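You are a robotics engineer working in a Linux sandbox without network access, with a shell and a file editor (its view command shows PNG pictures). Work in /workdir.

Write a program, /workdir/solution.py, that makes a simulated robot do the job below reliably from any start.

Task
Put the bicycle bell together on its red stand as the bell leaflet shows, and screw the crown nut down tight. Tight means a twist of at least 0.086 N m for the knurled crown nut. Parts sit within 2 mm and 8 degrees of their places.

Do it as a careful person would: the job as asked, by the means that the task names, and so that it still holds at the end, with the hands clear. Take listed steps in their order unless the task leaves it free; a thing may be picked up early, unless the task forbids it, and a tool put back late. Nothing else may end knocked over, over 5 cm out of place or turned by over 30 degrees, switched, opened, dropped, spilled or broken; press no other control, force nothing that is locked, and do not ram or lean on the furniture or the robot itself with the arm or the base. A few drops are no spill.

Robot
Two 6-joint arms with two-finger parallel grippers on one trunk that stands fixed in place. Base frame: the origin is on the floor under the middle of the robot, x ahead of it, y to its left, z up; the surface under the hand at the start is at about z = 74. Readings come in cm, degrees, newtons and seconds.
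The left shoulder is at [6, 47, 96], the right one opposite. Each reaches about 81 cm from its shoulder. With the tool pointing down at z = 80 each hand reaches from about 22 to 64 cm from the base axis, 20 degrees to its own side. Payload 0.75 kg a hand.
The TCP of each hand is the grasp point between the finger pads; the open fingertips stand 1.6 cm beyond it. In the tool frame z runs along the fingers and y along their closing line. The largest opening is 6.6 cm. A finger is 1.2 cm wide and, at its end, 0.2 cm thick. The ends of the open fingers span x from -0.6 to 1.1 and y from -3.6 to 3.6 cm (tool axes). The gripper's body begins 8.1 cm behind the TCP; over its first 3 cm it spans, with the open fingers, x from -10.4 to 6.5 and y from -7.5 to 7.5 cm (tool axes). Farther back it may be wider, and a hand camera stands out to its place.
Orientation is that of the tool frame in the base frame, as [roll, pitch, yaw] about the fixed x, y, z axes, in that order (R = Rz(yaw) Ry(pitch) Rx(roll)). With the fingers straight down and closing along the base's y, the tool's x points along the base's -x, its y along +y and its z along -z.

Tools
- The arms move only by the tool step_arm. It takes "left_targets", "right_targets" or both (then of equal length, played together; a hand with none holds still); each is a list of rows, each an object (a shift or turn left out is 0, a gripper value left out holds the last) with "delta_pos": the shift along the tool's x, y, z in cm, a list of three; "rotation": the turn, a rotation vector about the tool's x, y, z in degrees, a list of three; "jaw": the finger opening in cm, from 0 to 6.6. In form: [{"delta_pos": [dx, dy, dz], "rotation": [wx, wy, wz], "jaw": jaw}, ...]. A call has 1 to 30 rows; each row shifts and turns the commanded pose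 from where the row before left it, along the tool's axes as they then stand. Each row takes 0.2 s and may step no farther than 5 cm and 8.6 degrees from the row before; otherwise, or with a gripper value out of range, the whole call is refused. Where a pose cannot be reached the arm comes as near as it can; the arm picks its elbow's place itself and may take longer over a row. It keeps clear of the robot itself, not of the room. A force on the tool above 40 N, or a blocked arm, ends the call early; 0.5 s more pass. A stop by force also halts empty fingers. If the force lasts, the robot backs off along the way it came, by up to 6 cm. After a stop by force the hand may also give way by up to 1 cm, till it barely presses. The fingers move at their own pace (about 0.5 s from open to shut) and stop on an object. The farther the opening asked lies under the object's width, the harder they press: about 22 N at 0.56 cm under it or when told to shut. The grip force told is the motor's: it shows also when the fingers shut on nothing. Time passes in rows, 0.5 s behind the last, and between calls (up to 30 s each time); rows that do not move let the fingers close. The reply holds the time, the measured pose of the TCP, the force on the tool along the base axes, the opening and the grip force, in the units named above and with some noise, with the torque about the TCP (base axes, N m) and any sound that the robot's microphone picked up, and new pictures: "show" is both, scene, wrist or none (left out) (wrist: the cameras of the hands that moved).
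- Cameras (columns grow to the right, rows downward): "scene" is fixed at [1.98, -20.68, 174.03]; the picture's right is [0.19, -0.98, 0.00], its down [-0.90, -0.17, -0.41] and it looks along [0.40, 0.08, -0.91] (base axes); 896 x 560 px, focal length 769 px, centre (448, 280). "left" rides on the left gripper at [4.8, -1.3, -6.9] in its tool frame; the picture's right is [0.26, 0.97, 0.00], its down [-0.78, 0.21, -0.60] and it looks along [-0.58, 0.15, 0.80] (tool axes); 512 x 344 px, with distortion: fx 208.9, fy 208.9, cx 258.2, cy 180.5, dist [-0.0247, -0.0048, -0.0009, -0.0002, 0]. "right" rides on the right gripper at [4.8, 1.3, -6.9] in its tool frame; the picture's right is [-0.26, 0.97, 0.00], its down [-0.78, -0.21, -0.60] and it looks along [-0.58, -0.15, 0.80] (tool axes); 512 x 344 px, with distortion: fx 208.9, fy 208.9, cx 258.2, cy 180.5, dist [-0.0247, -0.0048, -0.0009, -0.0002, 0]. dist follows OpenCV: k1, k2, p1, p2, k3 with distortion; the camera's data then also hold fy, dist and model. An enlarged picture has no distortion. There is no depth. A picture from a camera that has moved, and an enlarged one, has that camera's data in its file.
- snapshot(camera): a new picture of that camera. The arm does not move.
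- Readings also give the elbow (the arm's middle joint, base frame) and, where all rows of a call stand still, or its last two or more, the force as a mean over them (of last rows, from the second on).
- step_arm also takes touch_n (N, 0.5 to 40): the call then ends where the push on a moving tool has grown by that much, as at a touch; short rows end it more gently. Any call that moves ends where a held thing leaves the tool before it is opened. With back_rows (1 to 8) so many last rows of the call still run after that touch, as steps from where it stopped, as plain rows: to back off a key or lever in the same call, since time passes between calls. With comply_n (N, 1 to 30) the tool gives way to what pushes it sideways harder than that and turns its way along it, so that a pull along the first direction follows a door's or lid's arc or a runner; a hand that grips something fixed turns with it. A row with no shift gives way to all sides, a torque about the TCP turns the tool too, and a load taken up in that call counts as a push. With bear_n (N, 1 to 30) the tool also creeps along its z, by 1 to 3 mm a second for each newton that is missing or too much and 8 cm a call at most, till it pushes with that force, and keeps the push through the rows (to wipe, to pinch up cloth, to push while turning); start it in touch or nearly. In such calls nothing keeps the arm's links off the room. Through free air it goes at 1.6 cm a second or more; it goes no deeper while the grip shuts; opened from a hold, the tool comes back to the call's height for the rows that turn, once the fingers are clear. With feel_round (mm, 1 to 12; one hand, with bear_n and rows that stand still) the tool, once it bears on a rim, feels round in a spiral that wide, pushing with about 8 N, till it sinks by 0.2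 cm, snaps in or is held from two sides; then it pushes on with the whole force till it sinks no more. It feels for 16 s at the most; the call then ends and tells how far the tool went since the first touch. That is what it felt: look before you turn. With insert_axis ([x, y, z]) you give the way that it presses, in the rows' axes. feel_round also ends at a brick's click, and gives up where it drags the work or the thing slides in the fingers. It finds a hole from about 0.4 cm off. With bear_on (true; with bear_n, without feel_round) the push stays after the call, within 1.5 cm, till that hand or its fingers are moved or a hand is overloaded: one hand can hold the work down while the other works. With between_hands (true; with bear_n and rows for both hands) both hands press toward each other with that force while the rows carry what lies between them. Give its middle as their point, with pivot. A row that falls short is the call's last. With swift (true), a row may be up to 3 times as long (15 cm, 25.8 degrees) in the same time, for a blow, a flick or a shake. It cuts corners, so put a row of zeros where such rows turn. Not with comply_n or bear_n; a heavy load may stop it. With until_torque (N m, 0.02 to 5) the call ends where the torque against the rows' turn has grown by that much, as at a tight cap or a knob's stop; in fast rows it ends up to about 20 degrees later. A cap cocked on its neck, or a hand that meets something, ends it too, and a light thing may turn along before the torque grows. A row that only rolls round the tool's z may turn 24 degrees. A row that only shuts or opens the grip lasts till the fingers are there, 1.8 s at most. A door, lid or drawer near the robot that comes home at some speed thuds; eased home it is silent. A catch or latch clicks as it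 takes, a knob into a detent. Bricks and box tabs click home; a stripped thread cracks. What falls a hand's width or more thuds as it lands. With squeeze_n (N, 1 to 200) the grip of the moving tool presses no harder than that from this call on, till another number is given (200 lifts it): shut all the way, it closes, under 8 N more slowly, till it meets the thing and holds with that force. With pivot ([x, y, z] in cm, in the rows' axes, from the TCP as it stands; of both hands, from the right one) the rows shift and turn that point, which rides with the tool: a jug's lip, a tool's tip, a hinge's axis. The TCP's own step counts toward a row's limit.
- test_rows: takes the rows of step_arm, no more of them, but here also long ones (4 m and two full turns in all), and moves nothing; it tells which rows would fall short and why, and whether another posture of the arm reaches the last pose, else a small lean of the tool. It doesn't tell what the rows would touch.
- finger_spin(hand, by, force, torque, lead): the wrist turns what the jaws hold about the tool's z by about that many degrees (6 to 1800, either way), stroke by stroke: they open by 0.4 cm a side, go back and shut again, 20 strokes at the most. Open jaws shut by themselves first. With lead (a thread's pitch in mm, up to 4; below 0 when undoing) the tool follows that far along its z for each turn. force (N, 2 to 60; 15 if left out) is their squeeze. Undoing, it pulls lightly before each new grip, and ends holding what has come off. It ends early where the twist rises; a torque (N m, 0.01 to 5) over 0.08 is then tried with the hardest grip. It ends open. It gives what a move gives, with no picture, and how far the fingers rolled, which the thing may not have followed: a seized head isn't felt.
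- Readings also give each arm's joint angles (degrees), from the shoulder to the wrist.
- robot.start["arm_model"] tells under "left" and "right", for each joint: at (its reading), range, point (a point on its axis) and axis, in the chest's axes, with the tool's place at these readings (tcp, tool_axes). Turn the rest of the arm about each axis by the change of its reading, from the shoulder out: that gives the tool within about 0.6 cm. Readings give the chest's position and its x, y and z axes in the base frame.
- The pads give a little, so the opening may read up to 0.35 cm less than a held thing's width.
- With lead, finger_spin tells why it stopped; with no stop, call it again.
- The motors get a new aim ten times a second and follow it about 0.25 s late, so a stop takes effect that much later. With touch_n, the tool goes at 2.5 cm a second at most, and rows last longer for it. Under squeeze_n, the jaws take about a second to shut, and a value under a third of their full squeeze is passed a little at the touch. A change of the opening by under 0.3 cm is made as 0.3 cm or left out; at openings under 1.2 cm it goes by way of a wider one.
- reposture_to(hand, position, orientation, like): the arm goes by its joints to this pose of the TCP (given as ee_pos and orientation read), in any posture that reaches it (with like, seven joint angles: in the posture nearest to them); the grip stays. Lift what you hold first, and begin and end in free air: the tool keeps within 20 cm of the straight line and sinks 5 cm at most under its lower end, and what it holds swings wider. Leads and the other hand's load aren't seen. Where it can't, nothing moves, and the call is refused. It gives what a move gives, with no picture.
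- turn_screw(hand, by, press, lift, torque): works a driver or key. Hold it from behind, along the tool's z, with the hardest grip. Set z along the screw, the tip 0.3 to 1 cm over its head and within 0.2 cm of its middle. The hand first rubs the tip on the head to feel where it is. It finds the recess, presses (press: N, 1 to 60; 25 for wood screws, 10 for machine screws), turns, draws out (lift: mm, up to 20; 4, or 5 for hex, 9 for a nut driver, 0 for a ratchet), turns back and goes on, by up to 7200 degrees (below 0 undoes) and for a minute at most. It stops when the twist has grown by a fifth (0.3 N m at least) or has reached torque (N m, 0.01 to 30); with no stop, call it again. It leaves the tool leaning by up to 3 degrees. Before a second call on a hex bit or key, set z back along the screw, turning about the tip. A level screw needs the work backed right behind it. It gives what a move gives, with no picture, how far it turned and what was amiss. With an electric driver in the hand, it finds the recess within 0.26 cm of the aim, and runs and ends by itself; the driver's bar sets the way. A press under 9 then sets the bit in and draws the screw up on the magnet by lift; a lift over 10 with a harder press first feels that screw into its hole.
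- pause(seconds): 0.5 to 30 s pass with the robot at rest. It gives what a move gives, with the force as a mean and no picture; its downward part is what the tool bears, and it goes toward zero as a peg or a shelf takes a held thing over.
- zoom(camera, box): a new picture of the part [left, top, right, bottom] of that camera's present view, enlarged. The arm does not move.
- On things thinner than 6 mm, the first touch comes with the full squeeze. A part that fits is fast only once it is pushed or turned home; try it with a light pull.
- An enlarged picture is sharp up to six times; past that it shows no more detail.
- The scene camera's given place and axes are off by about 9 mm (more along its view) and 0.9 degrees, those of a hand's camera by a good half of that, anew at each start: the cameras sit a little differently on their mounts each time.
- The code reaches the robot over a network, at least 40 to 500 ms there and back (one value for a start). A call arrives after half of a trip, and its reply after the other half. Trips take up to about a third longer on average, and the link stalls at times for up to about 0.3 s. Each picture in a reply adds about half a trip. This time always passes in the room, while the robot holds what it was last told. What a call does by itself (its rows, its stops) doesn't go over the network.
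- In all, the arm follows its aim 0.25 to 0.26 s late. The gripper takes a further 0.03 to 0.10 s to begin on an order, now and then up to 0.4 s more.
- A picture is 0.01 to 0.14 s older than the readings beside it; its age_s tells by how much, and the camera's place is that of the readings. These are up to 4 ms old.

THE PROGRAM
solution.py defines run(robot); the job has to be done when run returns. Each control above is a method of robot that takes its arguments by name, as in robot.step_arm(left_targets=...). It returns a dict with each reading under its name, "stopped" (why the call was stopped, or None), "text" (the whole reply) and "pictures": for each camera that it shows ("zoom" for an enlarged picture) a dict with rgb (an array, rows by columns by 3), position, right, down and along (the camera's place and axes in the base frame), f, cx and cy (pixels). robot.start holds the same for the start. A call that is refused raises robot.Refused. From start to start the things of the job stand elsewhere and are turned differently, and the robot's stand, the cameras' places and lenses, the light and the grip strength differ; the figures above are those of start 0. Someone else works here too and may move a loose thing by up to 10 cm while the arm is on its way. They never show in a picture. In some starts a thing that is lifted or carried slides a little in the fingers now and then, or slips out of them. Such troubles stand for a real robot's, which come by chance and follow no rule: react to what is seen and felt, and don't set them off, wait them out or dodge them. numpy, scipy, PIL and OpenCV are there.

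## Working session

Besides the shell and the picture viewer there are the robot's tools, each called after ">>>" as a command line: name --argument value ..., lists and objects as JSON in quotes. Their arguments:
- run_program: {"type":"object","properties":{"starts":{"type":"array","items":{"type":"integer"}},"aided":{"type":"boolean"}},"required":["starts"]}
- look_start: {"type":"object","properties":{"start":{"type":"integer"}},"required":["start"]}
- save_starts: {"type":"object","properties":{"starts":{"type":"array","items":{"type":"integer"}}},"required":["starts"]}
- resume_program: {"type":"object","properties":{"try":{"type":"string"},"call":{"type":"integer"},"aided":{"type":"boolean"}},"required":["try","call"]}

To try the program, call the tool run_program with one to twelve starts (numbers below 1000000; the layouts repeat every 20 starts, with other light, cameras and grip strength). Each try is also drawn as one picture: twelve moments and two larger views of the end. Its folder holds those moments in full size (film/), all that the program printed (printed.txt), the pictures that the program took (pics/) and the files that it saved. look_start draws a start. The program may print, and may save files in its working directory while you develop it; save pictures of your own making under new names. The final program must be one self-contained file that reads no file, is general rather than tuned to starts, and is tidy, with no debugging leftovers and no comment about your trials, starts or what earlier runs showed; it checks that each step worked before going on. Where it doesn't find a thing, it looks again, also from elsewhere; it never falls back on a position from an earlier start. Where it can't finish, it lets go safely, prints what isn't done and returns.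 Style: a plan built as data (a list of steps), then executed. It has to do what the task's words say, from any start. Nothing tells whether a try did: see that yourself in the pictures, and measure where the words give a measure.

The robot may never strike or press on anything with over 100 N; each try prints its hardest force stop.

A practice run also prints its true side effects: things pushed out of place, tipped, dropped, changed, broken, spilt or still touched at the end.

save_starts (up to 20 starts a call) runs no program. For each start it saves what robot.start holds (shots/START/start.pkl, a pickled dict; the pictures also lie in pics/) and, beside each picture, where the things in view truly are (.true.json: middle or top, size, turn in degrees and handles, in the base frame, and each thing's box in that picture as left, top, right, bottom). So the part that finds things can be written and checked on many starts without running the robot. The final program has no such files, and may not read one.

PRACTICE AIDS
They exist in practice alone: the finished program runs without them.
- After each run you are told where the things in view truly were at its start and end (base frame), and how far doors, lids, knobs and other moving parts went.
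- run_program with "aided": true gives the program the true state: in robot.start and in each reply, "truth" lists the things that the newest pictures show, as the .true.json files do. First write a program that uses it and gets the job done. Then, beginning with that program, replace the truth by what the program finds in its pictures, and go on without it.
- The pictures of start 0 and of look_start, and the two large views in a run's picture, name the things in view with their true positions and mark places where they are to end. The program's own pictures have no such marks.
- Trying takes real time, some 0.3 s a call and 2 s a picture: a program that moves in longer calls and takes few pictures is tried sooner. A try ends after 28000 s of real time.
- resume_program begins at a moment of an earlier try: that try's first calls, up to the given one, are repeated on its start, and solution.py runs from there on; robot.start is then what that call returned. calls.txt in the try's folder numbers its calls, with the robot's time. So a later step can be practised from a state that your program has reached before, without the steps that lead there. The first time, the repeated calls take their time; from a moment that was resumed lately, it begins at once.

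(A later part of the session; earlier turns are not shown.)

```bash
cd /workdir; cat dev/bench.py
```

```text
# ---------------------------------------------------------------- looking

# The share of a thing's edges that a picture has to show for it to count as seen.
SEEN = 0.25
# Where a part may come to rest on the stand.
ON_STAND = np.array([(0, 0, PLATE), (0, 0, 7.0), *((x, y, 1.98) for x in (-3, 3) for y in (-3, 3))])


def cells(xs, ys):
    spots = np.array([(x, y, 0.0) for y in ys for x in xs if -20 < x < 14 and abs(y) < 45]).reshape(-1, 3)
    return spots + np.outer(floor(spots), UP)


def come_to_rest(part, where, ground):
    """The nearest pose in which a part can lie, and a bonus for how likely it is to lie so."""
    level = LEVELS[np.argmin(np.abs(LEVELS - where[2, 3]))]
    flat = slant(where) < 4 and abs(level - where[2, 3]) < 0.3
    if flat:
        where = spun(heading(where), (*where[:2, 3], level))
    points = apply(where, part.cloud)
    sunk = max(np.max((ground if ground > 1 else floor(points, -0.2)) - points[:, 2]), 0)
    return raised(where, sunk), 0.15 * flat + 0.05 * where[2, 2] - max(sunk - 0.15, 0)


class Bench:
    """The arms, the parts, and what the hands' cameras tell about them."""

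    def __init__(self, robot):
        self.room, self.parts, self.fitted = Room(), make_parts(), set()
        self.arms = {hand: Arm(robot, hand) for hand in ('left', 'right')}
        self.arm = self.arms['left']
        for part in self.parts.values():
            self.room.put(part, part.pose)

    def use(self, arm):
        """Only one arm is over the table at a time."""
        if arm is not self.arm:
            self.room.park(self.arm)
            self.arm = arm

    def cover(self, view, but=None, drift=pose()):
        """All that may hide a thing in a picture."""
        placed = [part.mesh.at(part.pose) for part in self.parts.values() if part is not but and part.pose is not None]
        meshes = [view.fingers, join([STAND, PEGS, *placed]).at(drift)]
        if self.arm.load:
            meshes.append(self.arm.load.mesh.at(view.hand @ self.arm.held))
        return join(meshes)

    def overlook(self, point, distance, angle=0, unlike=np.zeros(3)):
        """Brings a camera to look at a point, at about this angle from the vertical and unlike another line of sight."""
        offsets = self.room.points()[::8] - point
        offsets = offsets[(offsets[:, 2] > 1.2) & (np.linalg.norm(offsets, axis=1) < 14)]
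        outward = unit(point * (1, 1, 0)) * np.exp(-np.linalg.norm(point[:2]) / 10)
        ways = []
        for arm in self.arms.values():
            def cost(sight, q):
                blocked = np.any(np.sum(offsets ** 2, 1) - (sight @ offsets.T) ** 2 < 1.2, axis=-1)
                return (((np.degrees(np.arccos(sight[..., 2])) - angle) / (12 if angle else 32)) ** 2 + 2 * blocked
                        + sight @ (5 * unlike - 3 * outward) + np.maximum(50 - q[..., 2], 0) / 40
                        + np.abs(q[..., 3:] - arm.q[3:]).max(-1) / 300 + 0.8 * (arm is not self.arm))

            hand = self.room.vantage(arm, point, distance, cost)
            if hand is not None:
                ways.append((cost(unit((hand @ inverse(arm.palm))[:3, 3] - point), arm.joints_for(hand)), arm, hand))
        if ways:
            _, arm, hand = min(ways, key=lambda way: way[0])
            self.use(arm)
            self.room.go(arm, hand, WIDEST)
        return bool(ways)

    # Finding parts

    def sees(self, spot):
        """Whether the camera has the ground around a spot in plain view."""
        view = View(self.arm.lens, self.arm.camera_at(self.arm.q))
        points = spot + 6 * np.c_[circle(8), np.zeros(8)]
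        points = points[(np.abs(points[:, :2]) > (4.6, 6.6)).any(1) | (spot[2] > 1)]
        sight = view.eye - spot
        return (unit(sight)[2] > 0.8 and 20 < np.linalg.norm(sight) < 36 and view.inside(view.project(points)[0], 25).all()
                and not view.hidden(points, fingers(self.arm.jaw).at(self.arm.pose) + STAND).any())

    def survey(self, spots):
        """A picture of the ground around each spot that a camera can get to."""
        _LOG['tag'] = 'survey'  #D
        spots, pictures = list(spots), []
        while spots:
            in_view = [self.sees(spot) for spot in spots]
            spot = spots.pop(np.argmax(in_view))
            if any(in_view) or self.overlook(spot, 27):
                pictures.append((self.arm.picture(spot, 17.5), spot))
        return pictures

    def follow_leads(self, part, pictures):
        """Examines the places that look most like the part, till it is found."""
        leads, tried = [], []
        for view, spot in pictures:
            merits, poses = scan(view, part, spot, 4.2, 0.06, self.cover(view))
            middle = apply(poses[0], part.middle)
            sink = 0 if spot[2] > 1 else floor(middle) - spot[2]
            middle = view.on_level(view.project(middle)[0], middle[2] + sink)
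            leads.append((merits[0], np.r_[middle[:2], spot[2] + sink]))
        leads.sort(key=lambda lead: -lead[0])
        note('leads', part.name, *['%.2f %s' % (m, p.round(1)) for m, p in leads[:5]])  #D
        for merit, spot in leads:
            if merit > 0.3 and len(tried) < 4 and all(np.linalg.norm(spot - other) > 1 for other in tried):
                tried.append(spot)
                if self.examine(part, spot):
                    for merit, other in leads if _LOG.get('false') else []:  #D
                        if np.linalg.norm(other - spot) > 6: where = part.pose; note('FALSE?'); self.examine(part, other); self.room.put(part, where); break  #D
                    return True
        return False

    def examine(self, part, spot):
        """Looks closely at a spot from two sides, and notes the part's pose if it lies there."""
        _LOG['tag'] = 'examine %s %.2f %.2f %.2f' % (part.name, *spot)  #D
        views, sight = [], np.zeros(3)
        point = spot + UP * part.middle[2]
        for _ in range(2):
            if not self.overlook(point, 16, 27, sight):
                return False
            views.append(self.arm.picture(point, 2.1 * part.radius + 2.2))
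            sight = unit(views[-1].eye - point)
        covers = [self.cover(view, part) for view in views]
        merits, options = [], []
        for order in (slice(None), slice(None, None, -1)):
            merit, guesses = recognise(views[order][0], part, spot, covers[order][0])
            merits.append(merit)
            upright = [spun(heading(guess), apply(guess, part.middle)) @ pose(-part.middle) for guess in guesses if slant(guess) < 25]
            for guess, tilt in [(guess, 6) for guess in guesses] + [(guess, 0.05) for guess in upright[:1]]:
                where, matches = reconcile(views[order], covers[order], part, guess, tilt)
                where, bonus = come_to_rest(part, where, spot[2])
                options.append((sum(map(rating, matches)) * (1 + bonus), min(match.score for match in matches), where))
        _, score, where = max(options, key=lambda option: option[0])
        for v, c in zip(views, covers): show(v, part.mesh.at(where), '%s %.2f' % (part.name, score), c)  #D
        note('EXAMINE', part.name, 'merits', merits, 'score', score, apply(where, part.middle), 'tilt %d yaw %d' % (slant(where), heading(where)), 'low %.2f' % part.under(where)[2], 'sights %.2f' % (sight @ unit(views[0].eye - point)), '|', *['%.1f t%d z%.2f,' % (o[0], slant(o[2]), part.under(o[2])[2]) for o in sorted(options, key=lambda o: -o[0])[:5]]); spy(self.arm, part.name)  #D
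        found = score > SEEN and score + np.mean(merits) > 0.71
        if found:
            self.room.put(part, where)
        return found

    def search(self, part):
        """Looks for a part where it last was, then around there, then all over the table."""
        if self.examine(part, part.spot):
            return
        near = cells(*(part.spot[:2, None] + (-8, 0, 8)))
        everywhere = cells((-16, -8, 0, 8, 13), range(-44, 37, 8))
        for spots in (np.r_[near, ON_STAND] if np.linalg.norm(part.spot[:2]) < 10 else near, np.r_[everywhere, ON_STAND]):
            if self.follow_leads(part, self.survey(spots)):
                return
        raise Setback(f'the {part.name} was not found')

    # Measuring

    def look_at(self, part, guess, usual, unusual, drift=pose()):
        """Where the camera sees a part that lies about at the guess. If it doesn't, the part counts as lost."""
        middle = apply(guess, part.middle)
        view = self.arm.picture(middle, 2.1 * part.radius + 0.3 + 4 * unusual[0, 0] ** 0.5)
        match = refit(view, part.mesh, guess, usual + WOBBLE, unusual, cover=self.cover(view, part, drift), pivot=middle)
        show(view, part.mesh.at(match.pose), '%s %.2f' % (part.name, match.score), view.fingers)  #D
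        note('look', part.name, _LOG['refit'], gap(match.pose, guess, middle))  #D
        if match.score < SEEN:
            self.room.put(part, None)
            raise Setback(f'the {part.name} is not where it was expected')
        return match.pose

    def check_load(self):
        """Measures how the part lies in the fingers, and tells how far its farthest point has moved."""
        arm, part = self.arm, self.arm.load
        view = arm.picture(apply(arm.pose @ arm.held, part.middle), 2.1 * part.radius + 1.0)
        view.camera = inverse(arm.palm)
        match = refit(view, part.mesh, arm.held, sigmas(0.06, 0.03, 0.06, 2, 3, 2), sigmas(0.2, 0.05, 0.25, 6, 10, 4),
                      cover=fingers(arm.jaw), pivot=np.zeros(3))
        show(view, part.mesh.at(match.pose), 'held %.2f' % match.score, fingers(arm.jaw))  #D
        note('held', part.name, _LOG['refit'], gap(match.pose, arm.held, np.zeros(3)), 'jaw', arm.jaw)  #D
        if match.score < SEEN:
            raise Setback(f'the {part.name} has shifted in the fingers')
        moved = np.linalg.norm(apply(match.pose, part.cloud) - apply(arm.held, part.cloud), axis=1).max()
        arm.held = match.pose
        return moved

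    def drift(self):
        """How far the arm's idea of the stand is off in its present posture. A stand that has slid takes the world along."""
        arm = self.arm
        hidden = self.parts['dome'] in (arm.load, *self.fitted)
        for span in (12, 20) if hidden else (7.5, 16):
            view = arm.picture(BELL - 0.8 * UP, span)
            cover = self.cover(view)
            match = refit(view, STAND, pose(), arm.doubt(arm.q, BELL) + 2 * WOBBLE, sigmas(0.4, 0.4, 0, 0, 0, 2), cover=cover, pivot=BELL)
            show(view, STAND.at(match.pose), 'stand %.2f' % match.score, cover)  #D
            note('drift', _LOG['refit'], gap(match.pose, pose(), BELL))  #D
            if match.score > 0.3:
                break
        else:
            raise Setback('the stand is not where it was')
        slide = spun(heading(match.pose), apply(match.pose, BELL) * (1, 1, 0))
        if np.linalg.norm(slide[:2, 3]) < 0.25 and abs(heading(slide)) < 1.5:
            return match.pose
        note('STAND SLID')  #D
        for each in self.arms.values():
            each.world = inverse(slide) @ each.world
        for part in self.parts.values():
            if part.pose is not None and part not in self.fitted:
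                self.room.put(part, inverse(slide) @ part.pose)
        return inverse(slide) @ match.pose
```

```bash
cd /workdir; cat dev/vis.py dev/dbg.py
```

```text
# ---------------------------------------------------------------- pictures

# How much a picture's pose strays from the arm's readings, as a covariance of steps.
WOBBLE = np.diag([0.03, 0.03, 0.03, 0.1, 0.1, 0.1]) ** 2


def camera_pose(picture):
    left, _, right = np.linalg.svd(np.transpose([picture['right'], picture['down'], picture['along']]))
    return pose(picture['position'], left @ right)


class View:
    """A picture without distortion, and the pose of the camera that took it."""

    def __init__(self, picture, camera):
        self.rgb, self.camera = picture['rgb'], camera
        self.f, self.centre = picture['f'], np.array([picture['cx'], picture['cy']]) - 0.5
        self.size = np.array(self.rgb.shape[1::-1])
        smooth = cv2.GaussianBlur(self.rgb.astype(np.float32), (0, 0), 1.0)
        self.slopes = [cv2.Sobel(smooth, cv2.CV_32F, dx, 1 - dx, scale=1 / 8) for dx in (1, 0)]

    @property
    def eye(self):
        return self.camera[:3, 3]

    def project(self, points):
        """Pixels and depths."""
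        local = apply(inverse(self.camera), points)
        return self.centre + self.f * local[..., :2] / np.maximum(local[..., 2:], 0.1), local[..., 2]

    def rays(self, pixels):
        flat = (np.asarray(pixels, float) - self.centre) / self.f
        return np.concatenate([flat, np.ones_like(flat[..., :1])], axis=-1) @ self.camera[:3, :3].T

    def on_level(self, pixels, z):
        rays = self.rays(pixels)
        return self.eye + rays * (z - self.eye[2]) / rays[..., 2:]

    def inside(self, pixels, margin=3):
        return np.all((pixels >= margin) & (pixels < self.size - 1 - margin), axis=-1)

    def facing(self, mesh):
        """The mesh's triangles that face the camera, as pixels and depths."""
        t = mesh.triangles
        pixels, depth = self.project(t[np.sum(np.cross(t[:, 1] - t[:, 0], t[:, 2] - t[:, 0]) * (self.eye - t[:, 0]), 1) > 0])
        keep = (depth.min(1) > 0.5) & np.all((pixels.max(1) > 0) & (pixels.min(1) < self.size), axis=1)
        return pixels[keep], depth[keep]

    def hidden(self, points, mesh):
        pixels, depth = self.project(points)
        corners, corner_depth = self.facing(mesh)
        low, high = corners.min(1), corners.max(1)
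        u, v = pixels[:, :1], pixels[:, 1:]
        i, j = np.nonzero((u > low[:, 0]) & (u < high[:, 0]) & (v > low[:, 1]) & (v < high[:, 1]))
        spokes = corners[j] - pixels[i, None]
        a, b = np.roll(spokes, -1, axis=1), np.roll(spokes, -2, axis=1)
        share = a[..., 1] * b[..., 0] - a[..., 0] * b[..., 1]
        share /= np.maximum(share.sum(1, keepdims=True), 1e-9)
        covered = (share.min(1) >= 0) & (np.sum(share / corner_depth[j], 1) * (depth[i] - 0.04) > 1)
        return np.isin(np.arange(len(points)), i[covered])

    def mask(self, mesh):
        image = np.zeros(self.rgb.shape[:2], np.uint8)
        for corners in np.round(self.facing(mesh)[0] * 8).astype(np.int32):
            cv2.fillConvexPoly(image, corners, 1, shift=3)
        return image > 0

    def outline(self, mesh, cover=None, spacing=4.0):
        """Points on the edges that can be seen: points, normals in the picture, weights, edge numbers, shares."""
        start, end, left, right = mesh.edges.transpose(1, 0, 2)
        sight = self.eye - (start + end) / 2
        faces = (np.sum(left * sight, 1) > 0).astype(int) + (np.sum(right * sight, 1) > 0)
        weight = np.where(faces == 1, mesh.weights[:, 0], mesh.weights[:, 1] * (faces == 2))
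        (a, depth_a), (b, depth_b) = self.project(start), self.project(end)
        length = np.linalg.norm(b - a, axis=1) * (weight > 0) * (np.minimum(depth_a, depth_b) > 1)
        total = np.cumsum(length)
        marks = np.arange(spacing / 2, total[-1], spacing)
        edge = np.searchsorted(total, marks)
        share = 1 - (total[edge] - marks) / length[edge]
        points = start[edge] + (end - start)[edge] * share[:, None]
        keep = self.inside(self.project(points)[0])
        keep[keep] = ~self.hidden(points[keep], mesh if cover is None else mesh + cover)
        edge = edge[keep]
        return points[keep], unit((b - a)[edge])[:, ::-1] * (1, -1), weight[edge], edge, share[keep]

    def steps(self, points, normals, reach):
        """Where colour steps lie along each normal, in pixels from the point, and how clear they are (0 to 1)."""
        offsets = np.arange(-reach - 1, reach + 2)
        grid = (self.project(points)[0][:, None] + offsets[:, None] * normals[:, None]).astype(np.float32)
        gx, gy = (cv2.remap(slope, grid, None, cv2.INTER_LINEAR) for slope in self.slopes)
        nx, ny = normals.T[:, :, None, None]
        across, along = np.linalg.norm(gx * nx + gy * ny, axis=2), np.linalg.norm(gy * nx - gx * ny, axis=2)
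        before, here, after = across[:, :-2], across[:, 1:-1], across[:, 2:]
        peak = (here >= before) & (here > after)
        clear = np.maximum(here - 1.3 * along[:, 1:-1], 0) ** 2
        fine = np.clip((after - before) / np.maximum(2 * (2 * here - before - after), 1e-6), -0.5, 0.5)
        return offsets[1:-1] + fine, peak * clear / (clear + 25)

    def rates(self, points, normals, pivot):
        """How far each point moves along its normal, in pixels, for each part of a step about the pivot."""
        pixels, depth = self.project(points)
        inward = -np.sum(normals * (pixels - self.centre), 1) / self.f
        push = np.c_[normals, inward] @ self.camera[:3, :3].T * (self.f / depth[:, None])
        return np.c_[push, np.radians(np.cross(points - pivot, push))]


class Match:
    """Where a mesh fits the pictures, how much of its edge length is found there, and how sure that place is."""

    def __init__(self, where, score=0.0, count=0, information=None):
        self.pose, self.score, self.count, self.information = where, score, count, information


def gather(views, mesh, cover, pivot, reach, spacing):
    """Rates, weights, step offsets and step clearness for all edge points in all views."""
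    found = []
    for view in views:
        points, normals, weight = view.outline(mesh, cover(view) if callable(cover) else cover, spacing)[:3]
        if len(points):
            found.append((view.rates(points, normals, pivot), weight, *view.steps(points, normals, reach)))
    return [np.concatenate(column) for column in zip(*found)] if found else None


def search(rates, weight, clear, spread, draws=1200):
    """The step, drawn from the spread, that brings most edge points onto colour steps."""
    reach = clear.shape[1] // 2
    values, vectors = np.linalg.eigh(spread.T @ (rates.T * weight) @ rates @ spread / weight.sum())
    basis, scale = spread @ vectors, np.sqrt(np.maximum(values, 1e-9))
    rows = np.arange(len(rates)) * clear.shape[1]
    moves = (rates @ basis).T.astype(np.float32)
    best, width = np.zeros((1, len(scale))), max(scale.max() / 3.5, 1.0)
    jitter = np.ones(len(scale))
    while True:
        span = np.arange(-int(2.5 * width), int(2.5 * width) + 1)
        padded = np.pad(clear, ((0, 0), (span[-1], span[-1])))
        table = np.max([padded[:, k:k + clear.shape[1]] * np.exp(-0.5 * (s / width) ** 2) for k, s in enumerate(span)], 0)
        table = ((table - table.mean(1, keepdims=True)) * weight[:, None]).astype(np.float32).ravel()
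        trials = np.r_[best, best[RNG.integers(len(best), size=draws)] + RNG.normal(size=(draws, len(scale))) * jitter]
        cells = np.clip(trials.astype(np.float32) @ moves + reach + 0.5, 0, 2 * reach).astype(int) + rows
        merit = table[cells].sum(1) / weight.sum() - 0.002 * np.sum(trials ** 2, 1)
        best = trials[np.argsort(-merit)[:16]]
        if width <= 1.0:
            return basis @ best[0]
        jitter, width = np.minimum(0.6 * width / scale, 0.6), max(width * 0.6, 1.0)


def fit(views, mesh, guess, spread, cover=None, pivot=None, spacing=4.0):
    """Fits a mesh to pictures. The columns of spread are the likely steps about the pivot (one sigma each)."""
    pivot = guess[:3, 3].copy() if pivot is None else pivot
    spread = np.diag(spread) if np.ndim(spread) == 1 else spread
    spread = spread[:, np.any(spread != 0, axis=0)]
    found = gather(views, mesh.at(guess), cover, pivot, 1, 3 * spacing)
    if found is None:
        return Match(guess)
    reach = int(np.clip(3 * np.sqrt(np.mean(np.sum((found[0] @ spread) ** 2, 1))) + 4, 6, 90))
    rates, weight, _, clear = gather(views, mesh.at(guess), cover, pivot, reach, 1.5 * spacing)
    amount = np.linalg.lstsq(spread, search(rates, weight, clear, spread), rcond=None)[0]
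    for width in (2.0, 1.2, 0.9):
        step = spread @ amount
        found = gather(views, mesh.at(nudge(step, pivot) @ guess), cover, pivot + step[:3], 6, spacing)
        if found is None:
            return Match(guess)
        rates, weight, offsets, clear = found
        moves, base = rates @ spread, amount.copy()
        for _ in range(8):
            near = clear * np.exp(-0.5 * ((offsets - (moves @ (amount - base))[:, None]) / width) ** 2)
            total = near.sum(1)
            trust = 0.15 * weight * total / (total + 0.25)
            aim = np.sum(near * offsets, 1) / (total + 1e-9) + moves @ base
            amount = np.linalg.solve((moves.T * trust) @ moves + np.eye(len(amount)), moves.T @ (trust * aim))
    score = np.sum(weight * near.max(1)) / weight.sum()
    return Match(nudge(spread @ amount, pivot) @ guess, score, weight.sum(), (rates.T * trust) @ rates)


class Belief:
    """A pose and the covariance of steps about its origin."""

    def __init__(self, where, covariance):
        self.pose, self.covariance = where, covariance

    def take(self, match, wobble):
        """Takes in a match that was fitted from this belief, widened by the wobble."""
        origin, wide = self.pose[:3, 3], self.covariance + wobble
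        gain = self.covariance @ inverse(wide)
        narrow = inverse(inverse(wide) + match.information)
        self.pose = nudge(gain @ gap(match.pose, self.pose, origin), origin) @ self.pose
        self.covariance = self.covariance - gain @ (wide - narrow) @ gain.T


def best_fit(view, mesh, guess, covariance, enough, tries, **options):
    best, spread = Match(guess), np.linalg.cholesky(covariance)
    for _ in range(tries):
        match = fit([view], mesh, guess, spread, **options)
        if match.score > 0.2 and np.trace(covariance[:3, :3]) > 0.1:
            match = fit([view], mesh, match.pose, np.array([0.1, 0.1, 0.1, 0.7, 0.7, 0.7]), **options)
        best = max(best, match, key=lambda m: m.score)
        if best.score > enough:
            break
    return best


def refit(view, mesh, guess, usual, unusual, **options):
    """The fit within the usual spread about the guess, unless the unusual one holds a clearly better fit."""
    near = best_fit(view, mesh, guess, usual, 0.55, 2, **options)
    far = best_fit(view, mesh, guess, usual + unusual, near.score + 0.15, 2 if near.score > 0.4 else 6, **options)
    far = best_fit(view, mesh, far.pose, usual, 0, 1, **options)
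    _LOG['refit'] = '%.2f/%.2f n%d' % (near.score, far.score, near.count)  #D
    return far if far.score > near.score + 0.05 else near


def sigmas(*values):
    return np.diag(np.square(values))
import pickle, time  #D
np.set_printoptions(precision=3, suppress=True, linewidth=220)  #D
_LOG = {'false': False, 'n': 0, 't': 0.0, 'cpu': time.process_time()}  #D
def note(*a):  #D
    with open('log.txt', 'a') as f: print('[%d %d]' % (_LOG['t'], time.process_time() - _LOG['cpu']), *['%.3f' % x if isinstance(x, float) else np.round(x, 3) if isinstance(x, (list, np.ndarray)) and len(x) and not isinstance(x[0], (str, tuple)) else x for x in a], file=f)  #D
def record(arm, view):  #D
    _LOG['n'] += 1; view.n = _LOG['n']  #D
    with open('views.pkl', 'ab') as f: pickle.dump(dict(n=view.n, png=cv2.imencode('.png', view.rgb)[1], f=view.f, cx=view.centre[0] + .5, cy=view.centre[1] + .5, camera=view.camera, q=view.q, hand=view.hand, jaw=arm.jaw, arm=arm.hand, t=arm.time, tag=_LOG.get('tag', '')), f)  #D
def trace(arm):  #D
    _LOG['t'] = arm.time  #D
    with open('trace.pkl', 'ab') as f: pickle.dump((arm.hand, arm.time, np.array(arm.aim), arm.q, arm.jaw, arm.reply[arm.hand + '_contact_force'], arm.reply[arm.hand + '_grip_force'], _LOG.get('tag', ''), arm.reply[arm.hand + '_moment']), f)  #D
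def show(view, meshes, text='', cover=None):  #D
    im = cv2.resize(view.rgb[:, :, ::-1], None, fx=1.5, fy=1.5, interpolation=cv2.INTER_CUBIC)  #D
    for mesh, col in zip(meshes if isinstance(meshes, list) else [meshes], ((0, 255, 0), (0, 0, 255), (255, 255, 0), (255, 0, 255))):  #D
        for p in (view.project(view.outline(mesh, cover, 5.)[0])[0] + .5) * 1.5 - .5: cv2.circle(im, tuple(np.round(p * 4).astype(int)), 3, col, -1, cv2.LINE_AA, 2)  #D
    cv2.putText(im, '%d t%d %s' % (view.n, _LOG['t'], text), (4, 40), 0, .7, (0, 255, 255), 2, cv2.LINE_AA)  #D
    _LOG['s'] = _LOG.get('s', 0) + 1; cv2.imwrite('s%03d.jpg' % _LOG['s'], im)  #D
def spy(arm, *names):  #D
    if 'truth' not in arm.robot.start: return  #D
    T = arm.robot.snapshot(camera=arm.hand)['truth']  #D
    for t in T + arm.robot.start['truth']:  #D
        if t['name'] == 'bell stand': _LOG.setdefault('S', np.array(t['centre']) * (1, 1, 0) + (0, 0, 74.9))  #D
    for t in T:  #D
        if any(n.split()[-1] == t['name'].split()[-1] for n in names): note('      truth', t['name'], np.array(t['centre']) - _LOG.get('S', 0), 'yaw', t['yaw'], 'tilt', t['tilt'])  #D
def save(job, number):  #D
    note('## step', number, 'calls', _LOG.get('calls'))  #D
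    pickle.dump(({h: {k: v for k, v in a.__dict__.items() if k not in ('robot', 'load', 'chain', 'reply')} | {'chain_': a.chain.__dict__} for h, a in job.arms.items()}, job.arm.hand, {n: (p.pose, p.spot) for n, p in job.parts.items()}, [p.name for p in job.fitted], _LOG.get('S')), open('state%02d.pkl' % number, 'wb'))  #D
```

```bash
cd /workdir; cat dev/arm.py
```

```text
# ---------------------------------------------------------------- the gripper

# The hand's frame has the tool's axes and lies midway between the fingertips.
TIPS = pose((0.36, 0, 1.6))
WIDEST = 6.6
# A finger's sections: distance behind the tip, then its back, front, inner and outer face.
FINGER = np.array([(0.0, -0.5, 0.5, -0.01, 0.16), (3.0, -1.63, 1.05, 0.31, 1.55), (4.5, -2.2, 1.33, 0.47, 2.24),
                   (5.6, -2.6, 2.45, 0.4, 2.5), (7.0, -3.0, 2.7, 0.2, 2.6), (9.7, -3.0, 2.7, 0.2, 2.6)])
# The body and the camera: back, front, half width, and distance behind the tips.
BODY = ((-10.8, 6.2, 7.5, 9.7), (3.0, 6.4, 2.8, 7.6))


def finger_sections(jaw, side):
    return np.array([[(x, side * (jaw / 2 + y), -behind) for x, y in
                      ((back, inner), (front, inner), (front, outer), (back, outer))[::side]]
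                     for behind, back, front, inner, outer in FINGER[::-1]])


def fingers(jaw, sections=len(FINGER)):
    stacks = [finger_sections(jaw, side)[-sections:] for side in (1, -1)]
    return join([loft([*stack, np.tile(stack[-1].mean(0), (4, 1))], 0) for stack in stacks])


def gripper_corners(jaw):
    body = [(x, y, -behind) for back, front, half, behind in BODY for x in (back, front) for y in (-half, half)]
    return np.r_[finger_sections(jaw, 1)[-2:].reshape(-1, 3), finger_sections(jaw, -1)[-2:].reshape(-1, 3), body]


def gripper_distance(points, narrow, wide):
    """How far points of the hand's frame lie from the gripper while its jaws move between two openings."""
    x, y, z = points[..., 0], np.abs(points[..., 1]), points[..., 2]
    back, front, inner, outer = (np.interp(-z, FINGER[:, 0], column) for column in FINGER.T[1:])
    distance = np.maximum.reduce([z, 0.93 * (back - x), x - front, narrow / 2 + inner - y, 0.9 * (y - wide / 2 - outer)])
    for back, front, half, behind in BODY:
        distance = np.minimum(distance, np.maximum.reduce([z + behind, back - x, x - front, y - half]) - 0.3)
    return distance


# ---------------------------------------------------------------- the arms

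# The middle of the area that both hands reach, at the height of a board on the table, in the base frame.
WORKPLACE = np.array([44.0, 0.0, 74.9])


class Setback(Exception):
    """A step did not go as planned."""


def joint_rates(forward, q, pivot):
    """The step about the pivot that one degree of each joint makes."""
    here = forward(q)
    return np.transpose([gap(moved, here, pivot) / 0.01 for moved in forward(q + 0.01 * np.eye(6))])


class Chain:
    """An arm as its motors read it. Tool poses are given from the shoulder, along the chest's axes."""

    LOW, HIGH = np.array([-150, -60, 27, -100, 14, -165]), np.array([150, 66, 160, 100, 120, 165])
    SOFTNESS, FRICTION = np.array([0, 1.4, 0.7, 4.0, 2.1, 10]), np.array([0.18, 0.28, 0.28, 0.11, 0.3, 0.15])
    # A joint that doesn't slide still creeps towards its aim, with these time constants in seconds.
    CREEP = np.array([18, 46, 14, 40, 45, 100])
    # Points along the upper front edge of the robot's own pedestal.
    PEDESTAL = np.array([(11.5, y, -12.4) for y in range(-12, 13)])

    def __init__(self, start, hand):
        model = start['arm_model'][hand]
        shoulder, elbow, wrist = np.array(model['point'])[[1, 3, 5]]
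        self.upper, self.fore, self.last = np.linalg.norm([elbow - shoulder, wrist - elbow, model['tcp'] - wrist], axis=1)
        self.bend = np.degrees(np.arccos(unit(elbow - shoulder)[2])) - model['at'][1]
        self.root = pose(np.round(start['chest position'], 1) + shoulder)

    def forward(self, q):
        waist, shoulder, elbow, roll, pitch, spin = np.moveaxis(q, -1, 0)
        return (about(2, waist) @ about(1, shoulder + self.bend) @ pose(UP * self.upper) @ about(1, elbow - self.bend)
                @ pose(UP * self.fore) @ about(2, roll) @ about(1, pitch) @ about(2, spin) @ pose(UP * self.last))

    def backward(self, tool):
        x, y, z = np.moveaxis(tool[..., :3, 3] - self.last * tool[..., :3, 2], -1, 0)
        span, waist, lean = np.sqrt(x * x + y * y + z * z), np.arctan2(y, x), np.arctan2(np.hypot(x, y), z)
        rise, fall = (np.arccos(np.clip((a * a + span * span - b * b) / (2 * a * span), -1, 1))
                      for a, b in ((self.upper, self.fore), (self.fore, self.upper)))
        w = np.swapaxes(about(2, np.degrees(waist)) @ about(1, np.degrees(lean + fall)), -1, -2) @ tool
        angles = [waist, lean - rise, rise + fall, np.arctan2(w[..., 1, 2], w[..., 0, 2]),
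                  np.arccos(np.clip(w[..., 2, 2], -1, 1)), np.arctan2(w[..., 2, 1], -w[..., 2, 0])]
        return np.degrees(np.stack(angles, axis=-1)) + [0, -self.bend, self.bend, 0, 0, 0]

    def allows(self, q):
        """Whether the joints are within their ranges and the gripper is clear of the pedestal."""
        hand = self.forward(q) @ TIPS
        edge = (self.PEDESTAL - hand[..., None, :3, 3] * (1, 0, 1)) @ hand[..., :3, :3]
        return np.all((q > self.LOW) & (q < self.HIGH), axis=-1) & (gripper_distance(edge, 0, WIDEST).min(-1) > 0.2)

    def holding(self, q):
        """The aim that just bears the arm's weight, and how far it may stray before friction lets a joint slide."""
        def height(q):
            return 0.384 * self.upper * np.cos(np.radians(q[..., 1] + self.bend)) + apply(self.forward(q), (-0.5, 0, -13.5))[..., 2]

        lift = (height(q[..., None, :] + 0.01 * np.eye(6)) - height(q)[..., None]) / 0.01 * self.SOFTNESS
        return q + lift, self.FRICTION + 0.7 * np.abs(lift)


class Arm:
    """One arm, seen in the world frame: the stand's, with its origin on the board under the bell.

    The joints' offsets and the places of shoulder and camera are learnt from pictures of the stand."""

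    DOUBT = np.array([2, 0.5, 0.5, 4, 2.5, 2.5, 0.5, 0.5, 0.6, 0.7, 0.7, 0.7, 10, 10, 1, 0.3, 0.3, 1])

    def __init__(self, robot, hand):
        self.robot, self.hand, self.side = robot, hand, 1 if hand == 'left' else -1
        self.chain, self.signs = Chain(robot.start, hand), np.array([-self.side, 1, 1, -self.side, 1, -self.side])
        self.read(robot.start)
        self.aim = self.q.copy()
        self.lens = robot.start['pictures'][hand]
        self.given_mount = inverse(self.chain.root @ self.chain.forward(self.q)) @ camera_pose(self.lens)
        self.palm = inverse(self.given_mount) @ TIPS
        self.given_root, self.sightings = pose(-WORKPLACE) @ self.chain.root, []
        self.errors, self.covariance = np.zeros(18), np.diag(self.DOUBT ** 2)
        self.world, self.load, self.held, self.width = pose(), None, None, None

    def read(self, reply):
        """Merges the readings of the joints and of the tool's pose, both of which are rounded."""
        axes = Rotation.from_euler('xyz', reply[f'{self.hand}_orientation'], degrees=True).as_matrix()
        tool = inverse(self.chain.root) @ pose(reply[f'{self.hand}_ee_pos'], axes)
        q = np.delete(reply[f'{self.hand}_joint angles'], 2) * self.signs
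        weight = np.array([4, 4, 4, 0.8, 0.8, 0.8])
        rates = joint_rates(self.chain.forward, q, tool[:3, 3]) * weight[:, None]
        misfit = gap(tool, self.chain.forward(q), tool[:3, 3]) * weight
        self.q = q + np.linalg.solve(rates.T @ rates + np.eye(6), rates.T @ misfit)
        self.jaw, self.time, self.reply = reply[f'{self.hand}_width'], reply['t'], reply

    # Calibration

    def links(self, errors):
        """The shoulder in the world and the camera on the tool."""
        return (self.world @ nudge(errors[12:], self.given_root[:3, 3]) @ self.given_root,
                nudge(errors[6:12], self.given_mount[:3, 3]) @ self.given_mount)

    def camera_at(self, q, errors=None):
        errors = self.errors if errors is None else errors
        root, mount = self.links(errors)
        return root @ self.chain.forward(q + errors[:6]) @ mount

    def hand_at(self, q):
        return self.camera_at(q) @ self.palm

    def joints_for(self, hand):
        root, mount = self.links(self.errors)
        return self.chain.backward(inverse(root) @ hand @ inverse(mount @ self.palm)) - self.errors[:6]

    def wrench(self, point, spin):
        """The hand with the last joint's axis through a point, leaning from the vertical no more than it must."""
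        x, y, _ = point - self.shoulder
        hands = (spun(np.degrees(np.arctan2(y, x)), point) @ about(1, 180 - np.arange(25)) @ about(2, spin)
                 @ pose(-UP * TIPS[2, 3]) @ self.links(self.errors)[1] @ self.palm)
        return hands[np.argmax(self.joints_for(hands)[:, 2] > 40)]

    def strain(self, hands):
        """How ill the arm's posture suits fine work at these poses; infinite where it can't reach."""
        q = self.joints_for(hands)
        _, _, elbow, roll, pitch, spin = np.moveaxis(q, -1, 0)
        excess = np.maximum([(62 - elbow) / 14, (45 - elbow) / 4, np.abs(roll) / 60, (36 - pitch) / 14, (pitch - 105) / 10,
                             (np.abs(spin) - 152) / 10], 0)
        return np.where(self.chain.allows(q), np.sum(excess ** 2, axis=0), np.inf)

    def obliquity(self, hands):
        """The angle from the vertical at which the camera sees the fingertips."""
        return np.degrees(np.arccos(hands[..., 2, :3] @ unit(inverse(self.palm)[:3, 3])))

    @property
    def shoulder(self):
        return self.links(self.errors)[0][:3, 3]

    @property
    def pose(self):
        return self.hand_at(self.q)

    @property
    def twist(self):
        """The torque that works against a clockwise turn of the tool."""
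        return -self.chain.forward(self.q)[:3, 2] @ self.reply[f'{self.hand}_moment']

    def doubt(self, q, pivot):
        """The covariance of a thing's pose, as this camera would see it."""
        here = self.camera_at(q)
        rates = np.transpose([gap(self.camera_at(q, self.errors + 0.01 * e), here, pivot) / 0.01 for e in np.eye(18)])
        return rates @ self.covariance @ rates.T + WOBBLE

    def learn(self, view, match, pivot):
        """Takes in where a picture shows the stand."""
        weight = np.linalg.cholesky(inverse(inverse(match.information + 1e-3 * np.eye(6)) + WOBBLE)).T
        self.sightings.append((view.q, inverse(match.pose) @ view.camera, weight))
        joints = np.array([q for q, _, _ in self.sightings])

        def misfit(errors):
            return np.concatenate([errors / self.DOUBT] + [weight @ gap(seen, camera, pivot) for (_, seen, weight), camera
                                                           in zip(self.sightings, self.camera_at(joints, errors))])

        result = least_squares(misfit, self.errors, loss='soft_l1', f_scale=3, max_nfev=12)
        self.errors, self.covariance = result.x, inverse(result.jac.T @ result.jac + np.diag(0.01 / self.DOUBT ** 2))
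        note('learn', self.hand, match.score, gap(self.sightings[-1][1], view.camera, pivot), gap(self.sightings[-1][1], self.camera_at(view.q), pivot))  #D

    # Pictures

    def picture(self, point, span):
        """An enlarged picture that shows about this many cm around the point, from top to bottom."""
        camera, lens = self.camera_at(self.q), self.lens
        local, size = apply(inverse(camera), point), np.array(lens['rgb'].shape[1::-1]) / 2
        half = size * np.clip(lens['f'] * span / local[2] / (2 * size[1]), 1 / 6, 1)
        middle = np.clip([lens['cx'], lens['cy']] + lens['f'] * local[:2] / local[2], half, 2 * size - half)
        reply = self.robot.zoom(camera=self.hand, box=np.r_[middle - half, middle + half].tolist())
        view = View(reply['pictures']['zoom'], camera)
        view.q, view.hand = self.q, self.pose
        view.fingers = fingers(self.jaw).at(view.hand)
        record(self, view)  #D
        return view

    # Motion

    def rows(self, aims):
        poses = self.chain.forward(np.array([self.aim, *aims]))
        return [{'delta_pos': step[:3, 3].round(4).tolist(), 'rotation': turn_vector(step[:3, :3]).round(4).tolist()}
                for step in inverse(poses[:-1]) @ poses[1:]]

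    def send(self, aims, jaw=None, **options):
        rows = self.rows(aims)
        if jaw is not None:
            rows[0]['jaw'] = float(np.clip(jaw, 0, WIDEST))
        for first in range(0, len(rows), 30):
            self.read(self.robot.step_arm(**{f'{self.hand}_targets': rows[first:first + 30]}, **options))
            self.aim = aims[:first + 30][-1]
            trace(self)  #D
            if self.reply['stopped']:
                reason = self.reply['stopped']
                self.halt()
                raise Setback(reason)

    def take_aim(self, aim):
        """Sets the commanded pose outright, whereas rows only move it on from wherever it is."""
        tool = self.chain.root @ self.chain.forward(aim)
        angles = Rotation.from_matrix(tool[:3, :3]).as_euler('xyz', degrees=True)
        try:
            self.read(self.robot.reposture_to(hand=self.hand, position=tool[:3, 3].tolist(), orientation=angles.tolist(),
                                              like=np.insert(aim * self.signs, 2, 0).tolist()))
        except self.robot.Refused:
            note('   refused')  #D
            self.read(self.robot.step_arm(**{f'{self.hand}_targets': self.rows(np.linspace(self.aim, aim, 4)[1:])}))
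        self.aim = aim
        trace(self)  #D

    def halt(self):
        """Aims so that the joints creep no further."""
        self.take_aim(self.chain.holding(self.q)[0])

    def follow(self, path, speed=1.0, **options):
        """Moves through the joint angles of a path, starting and ending gently and aiming ahead of the friction."""
        corners = np.array([self.q, *path])
        path = np.concatenate([np.linspace(a, b, int(np.abs(b - a).max() / 2) + 2) for a, b in zip(corners, corners[1:])])
        tools = self.chain.forward(path)
        steps = inverse(tools[:-1]) @ tools[1:]
        length = np.r_[0, np.cumsum(1e-9 + np.maximum.reduce([np.linalg.norm(steps[:, :3, 3], axis=1) / 3.0,
                                                              np.linalg.norm(turn_vector(steps[:, :3, :3]), axis=1) / 6.0,
                                                              np.abs(np.diff(path, axis=0)).max(1) / 7.5]))]
        count = int(length[-1] / speed + 4.5)
        pace = np.minimum(np.minimum(np.arange(count) + 0.5, np.arange(count)[::-1] * 0.8 + 0.3), 3)
        marks = length[-1] * np.r_[0, 0, np.cumsum(pace)] / pace.sum()
        path = np.transpose([np.interp(marks, length, column) for column in path.T])
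        aims, play = self.chain.holding(path)
        lead = self.aim - aims[0]
        for k, travel in enumerate(path[np.minimum(np.arange(len(path)) + 2, len(path) - 1)] - path):
            lead = np.clip(lead + np.clip(10 * travel, -0.7, 0.7), -0.88 * play[k], 0.88 * play[k])
            aims[k] += lead
        self.send(aims, **options)

    def shift(self, goal, speed=0.2, **options):
        """A short straight move."""
        self.follow(self.joints_for(between(self.pose, goal, 4)), speed, **options)

    def grip(self, jaw, **options):
        self.send([self.aim] * 3, jaw, **options)

    def spin(self, angle, pace, **options):
        """Turns the last joint alone, by so many degrees a row, and tells whether nothing stopped it."""
        try:
            self.send(np.linspace(self.aim, self.aim + angle * np.eye(6)[5], int(abs(angle) / pace) + 2)[1:], **options)
        except Setback:
            return False
        return True

    def error(self, target, point):
        return gap(target, self.pose, apply(self.pose, point))

    def slide(self, target):
        """A short quick move, good to about a millimetre."""
        goal = self.joints_for(target)
        aim, play = self.chain.holding(goal)
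        self.take_aim(aim + np.clip(8 * (goal - self.q), -0.92 * play, 0.92 * play))

    def creep(self, error, point):
        """Aims within the friction of the big joints, so that a point of the hand slowly makes up an error."""
        rates = joint_rates(self.hand_at, self.q, apply(self.pose, point))
        aim, play = self.chain.holding(self.q)
        scatter = np.linalg.norm(inverse(rates) * np.repeat([0.02, 0.11], 3), axis=1)
        push = np.maximum(0.9 * play - 1.1 * scatter, 0.02)[:3]
        weight = np.array([100, 100, 35])
        system = np.r_[weight[:, None] * rates[:3, :3] * push * 4 / self.chain.CREEP[:3], 0.25 * np.eye(3)]
        aim[:3] += push * lsq_linear(system, np.r_[weight * np.clip(error[:3], -0.12, 0.12), 0, 0, 0], (-1, 1)).x
        self.take_aim(aim)

    def wait(self, seconds):
        self.read(self.robot.pause(seconds=seconds))
        trace(self)  #D

    def settle(self, target, across, along, point=(0, 0, 0), slides=4, rounds=50):
        """Brings a point of the hand to within these distances of its target, sideways and in height; returns the miss.

        Each new aim jolts the wrist a little, so an aim is kept for as long as it helps."""
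        self.wait(0.5)
        last = -np.inf
        t0, aims = self.time, 0  #D
        for _ in range(rounds):
            error = self.error(target, point)
            side, height, angle = np.linalg.norm(error[:2]), abs(error[2]), np.linalg.norm(error[3:])
            miss = (side / 0.03) ** 2 + height / 0.05
            if slides and (side > max(across, 0.16) or height > max(along, 0.25) or angle > 1.0):
                self.slide(target)
                slides, last = slides - 1, -np.inf
            elif side < across and height < along:
                break
            elif miss < last - 0.15:
                self.wait(1.5)
                last = miss
            else:
                self.creep(error, point)
                last = np.inf
                aims += 1  #D
        note('   settled', _, 'slides left', slides, 'aims', aims, 's', int(self.time - t0), error)  #D
        return np.linalg.norm(self.error(target, point)[:3])
```

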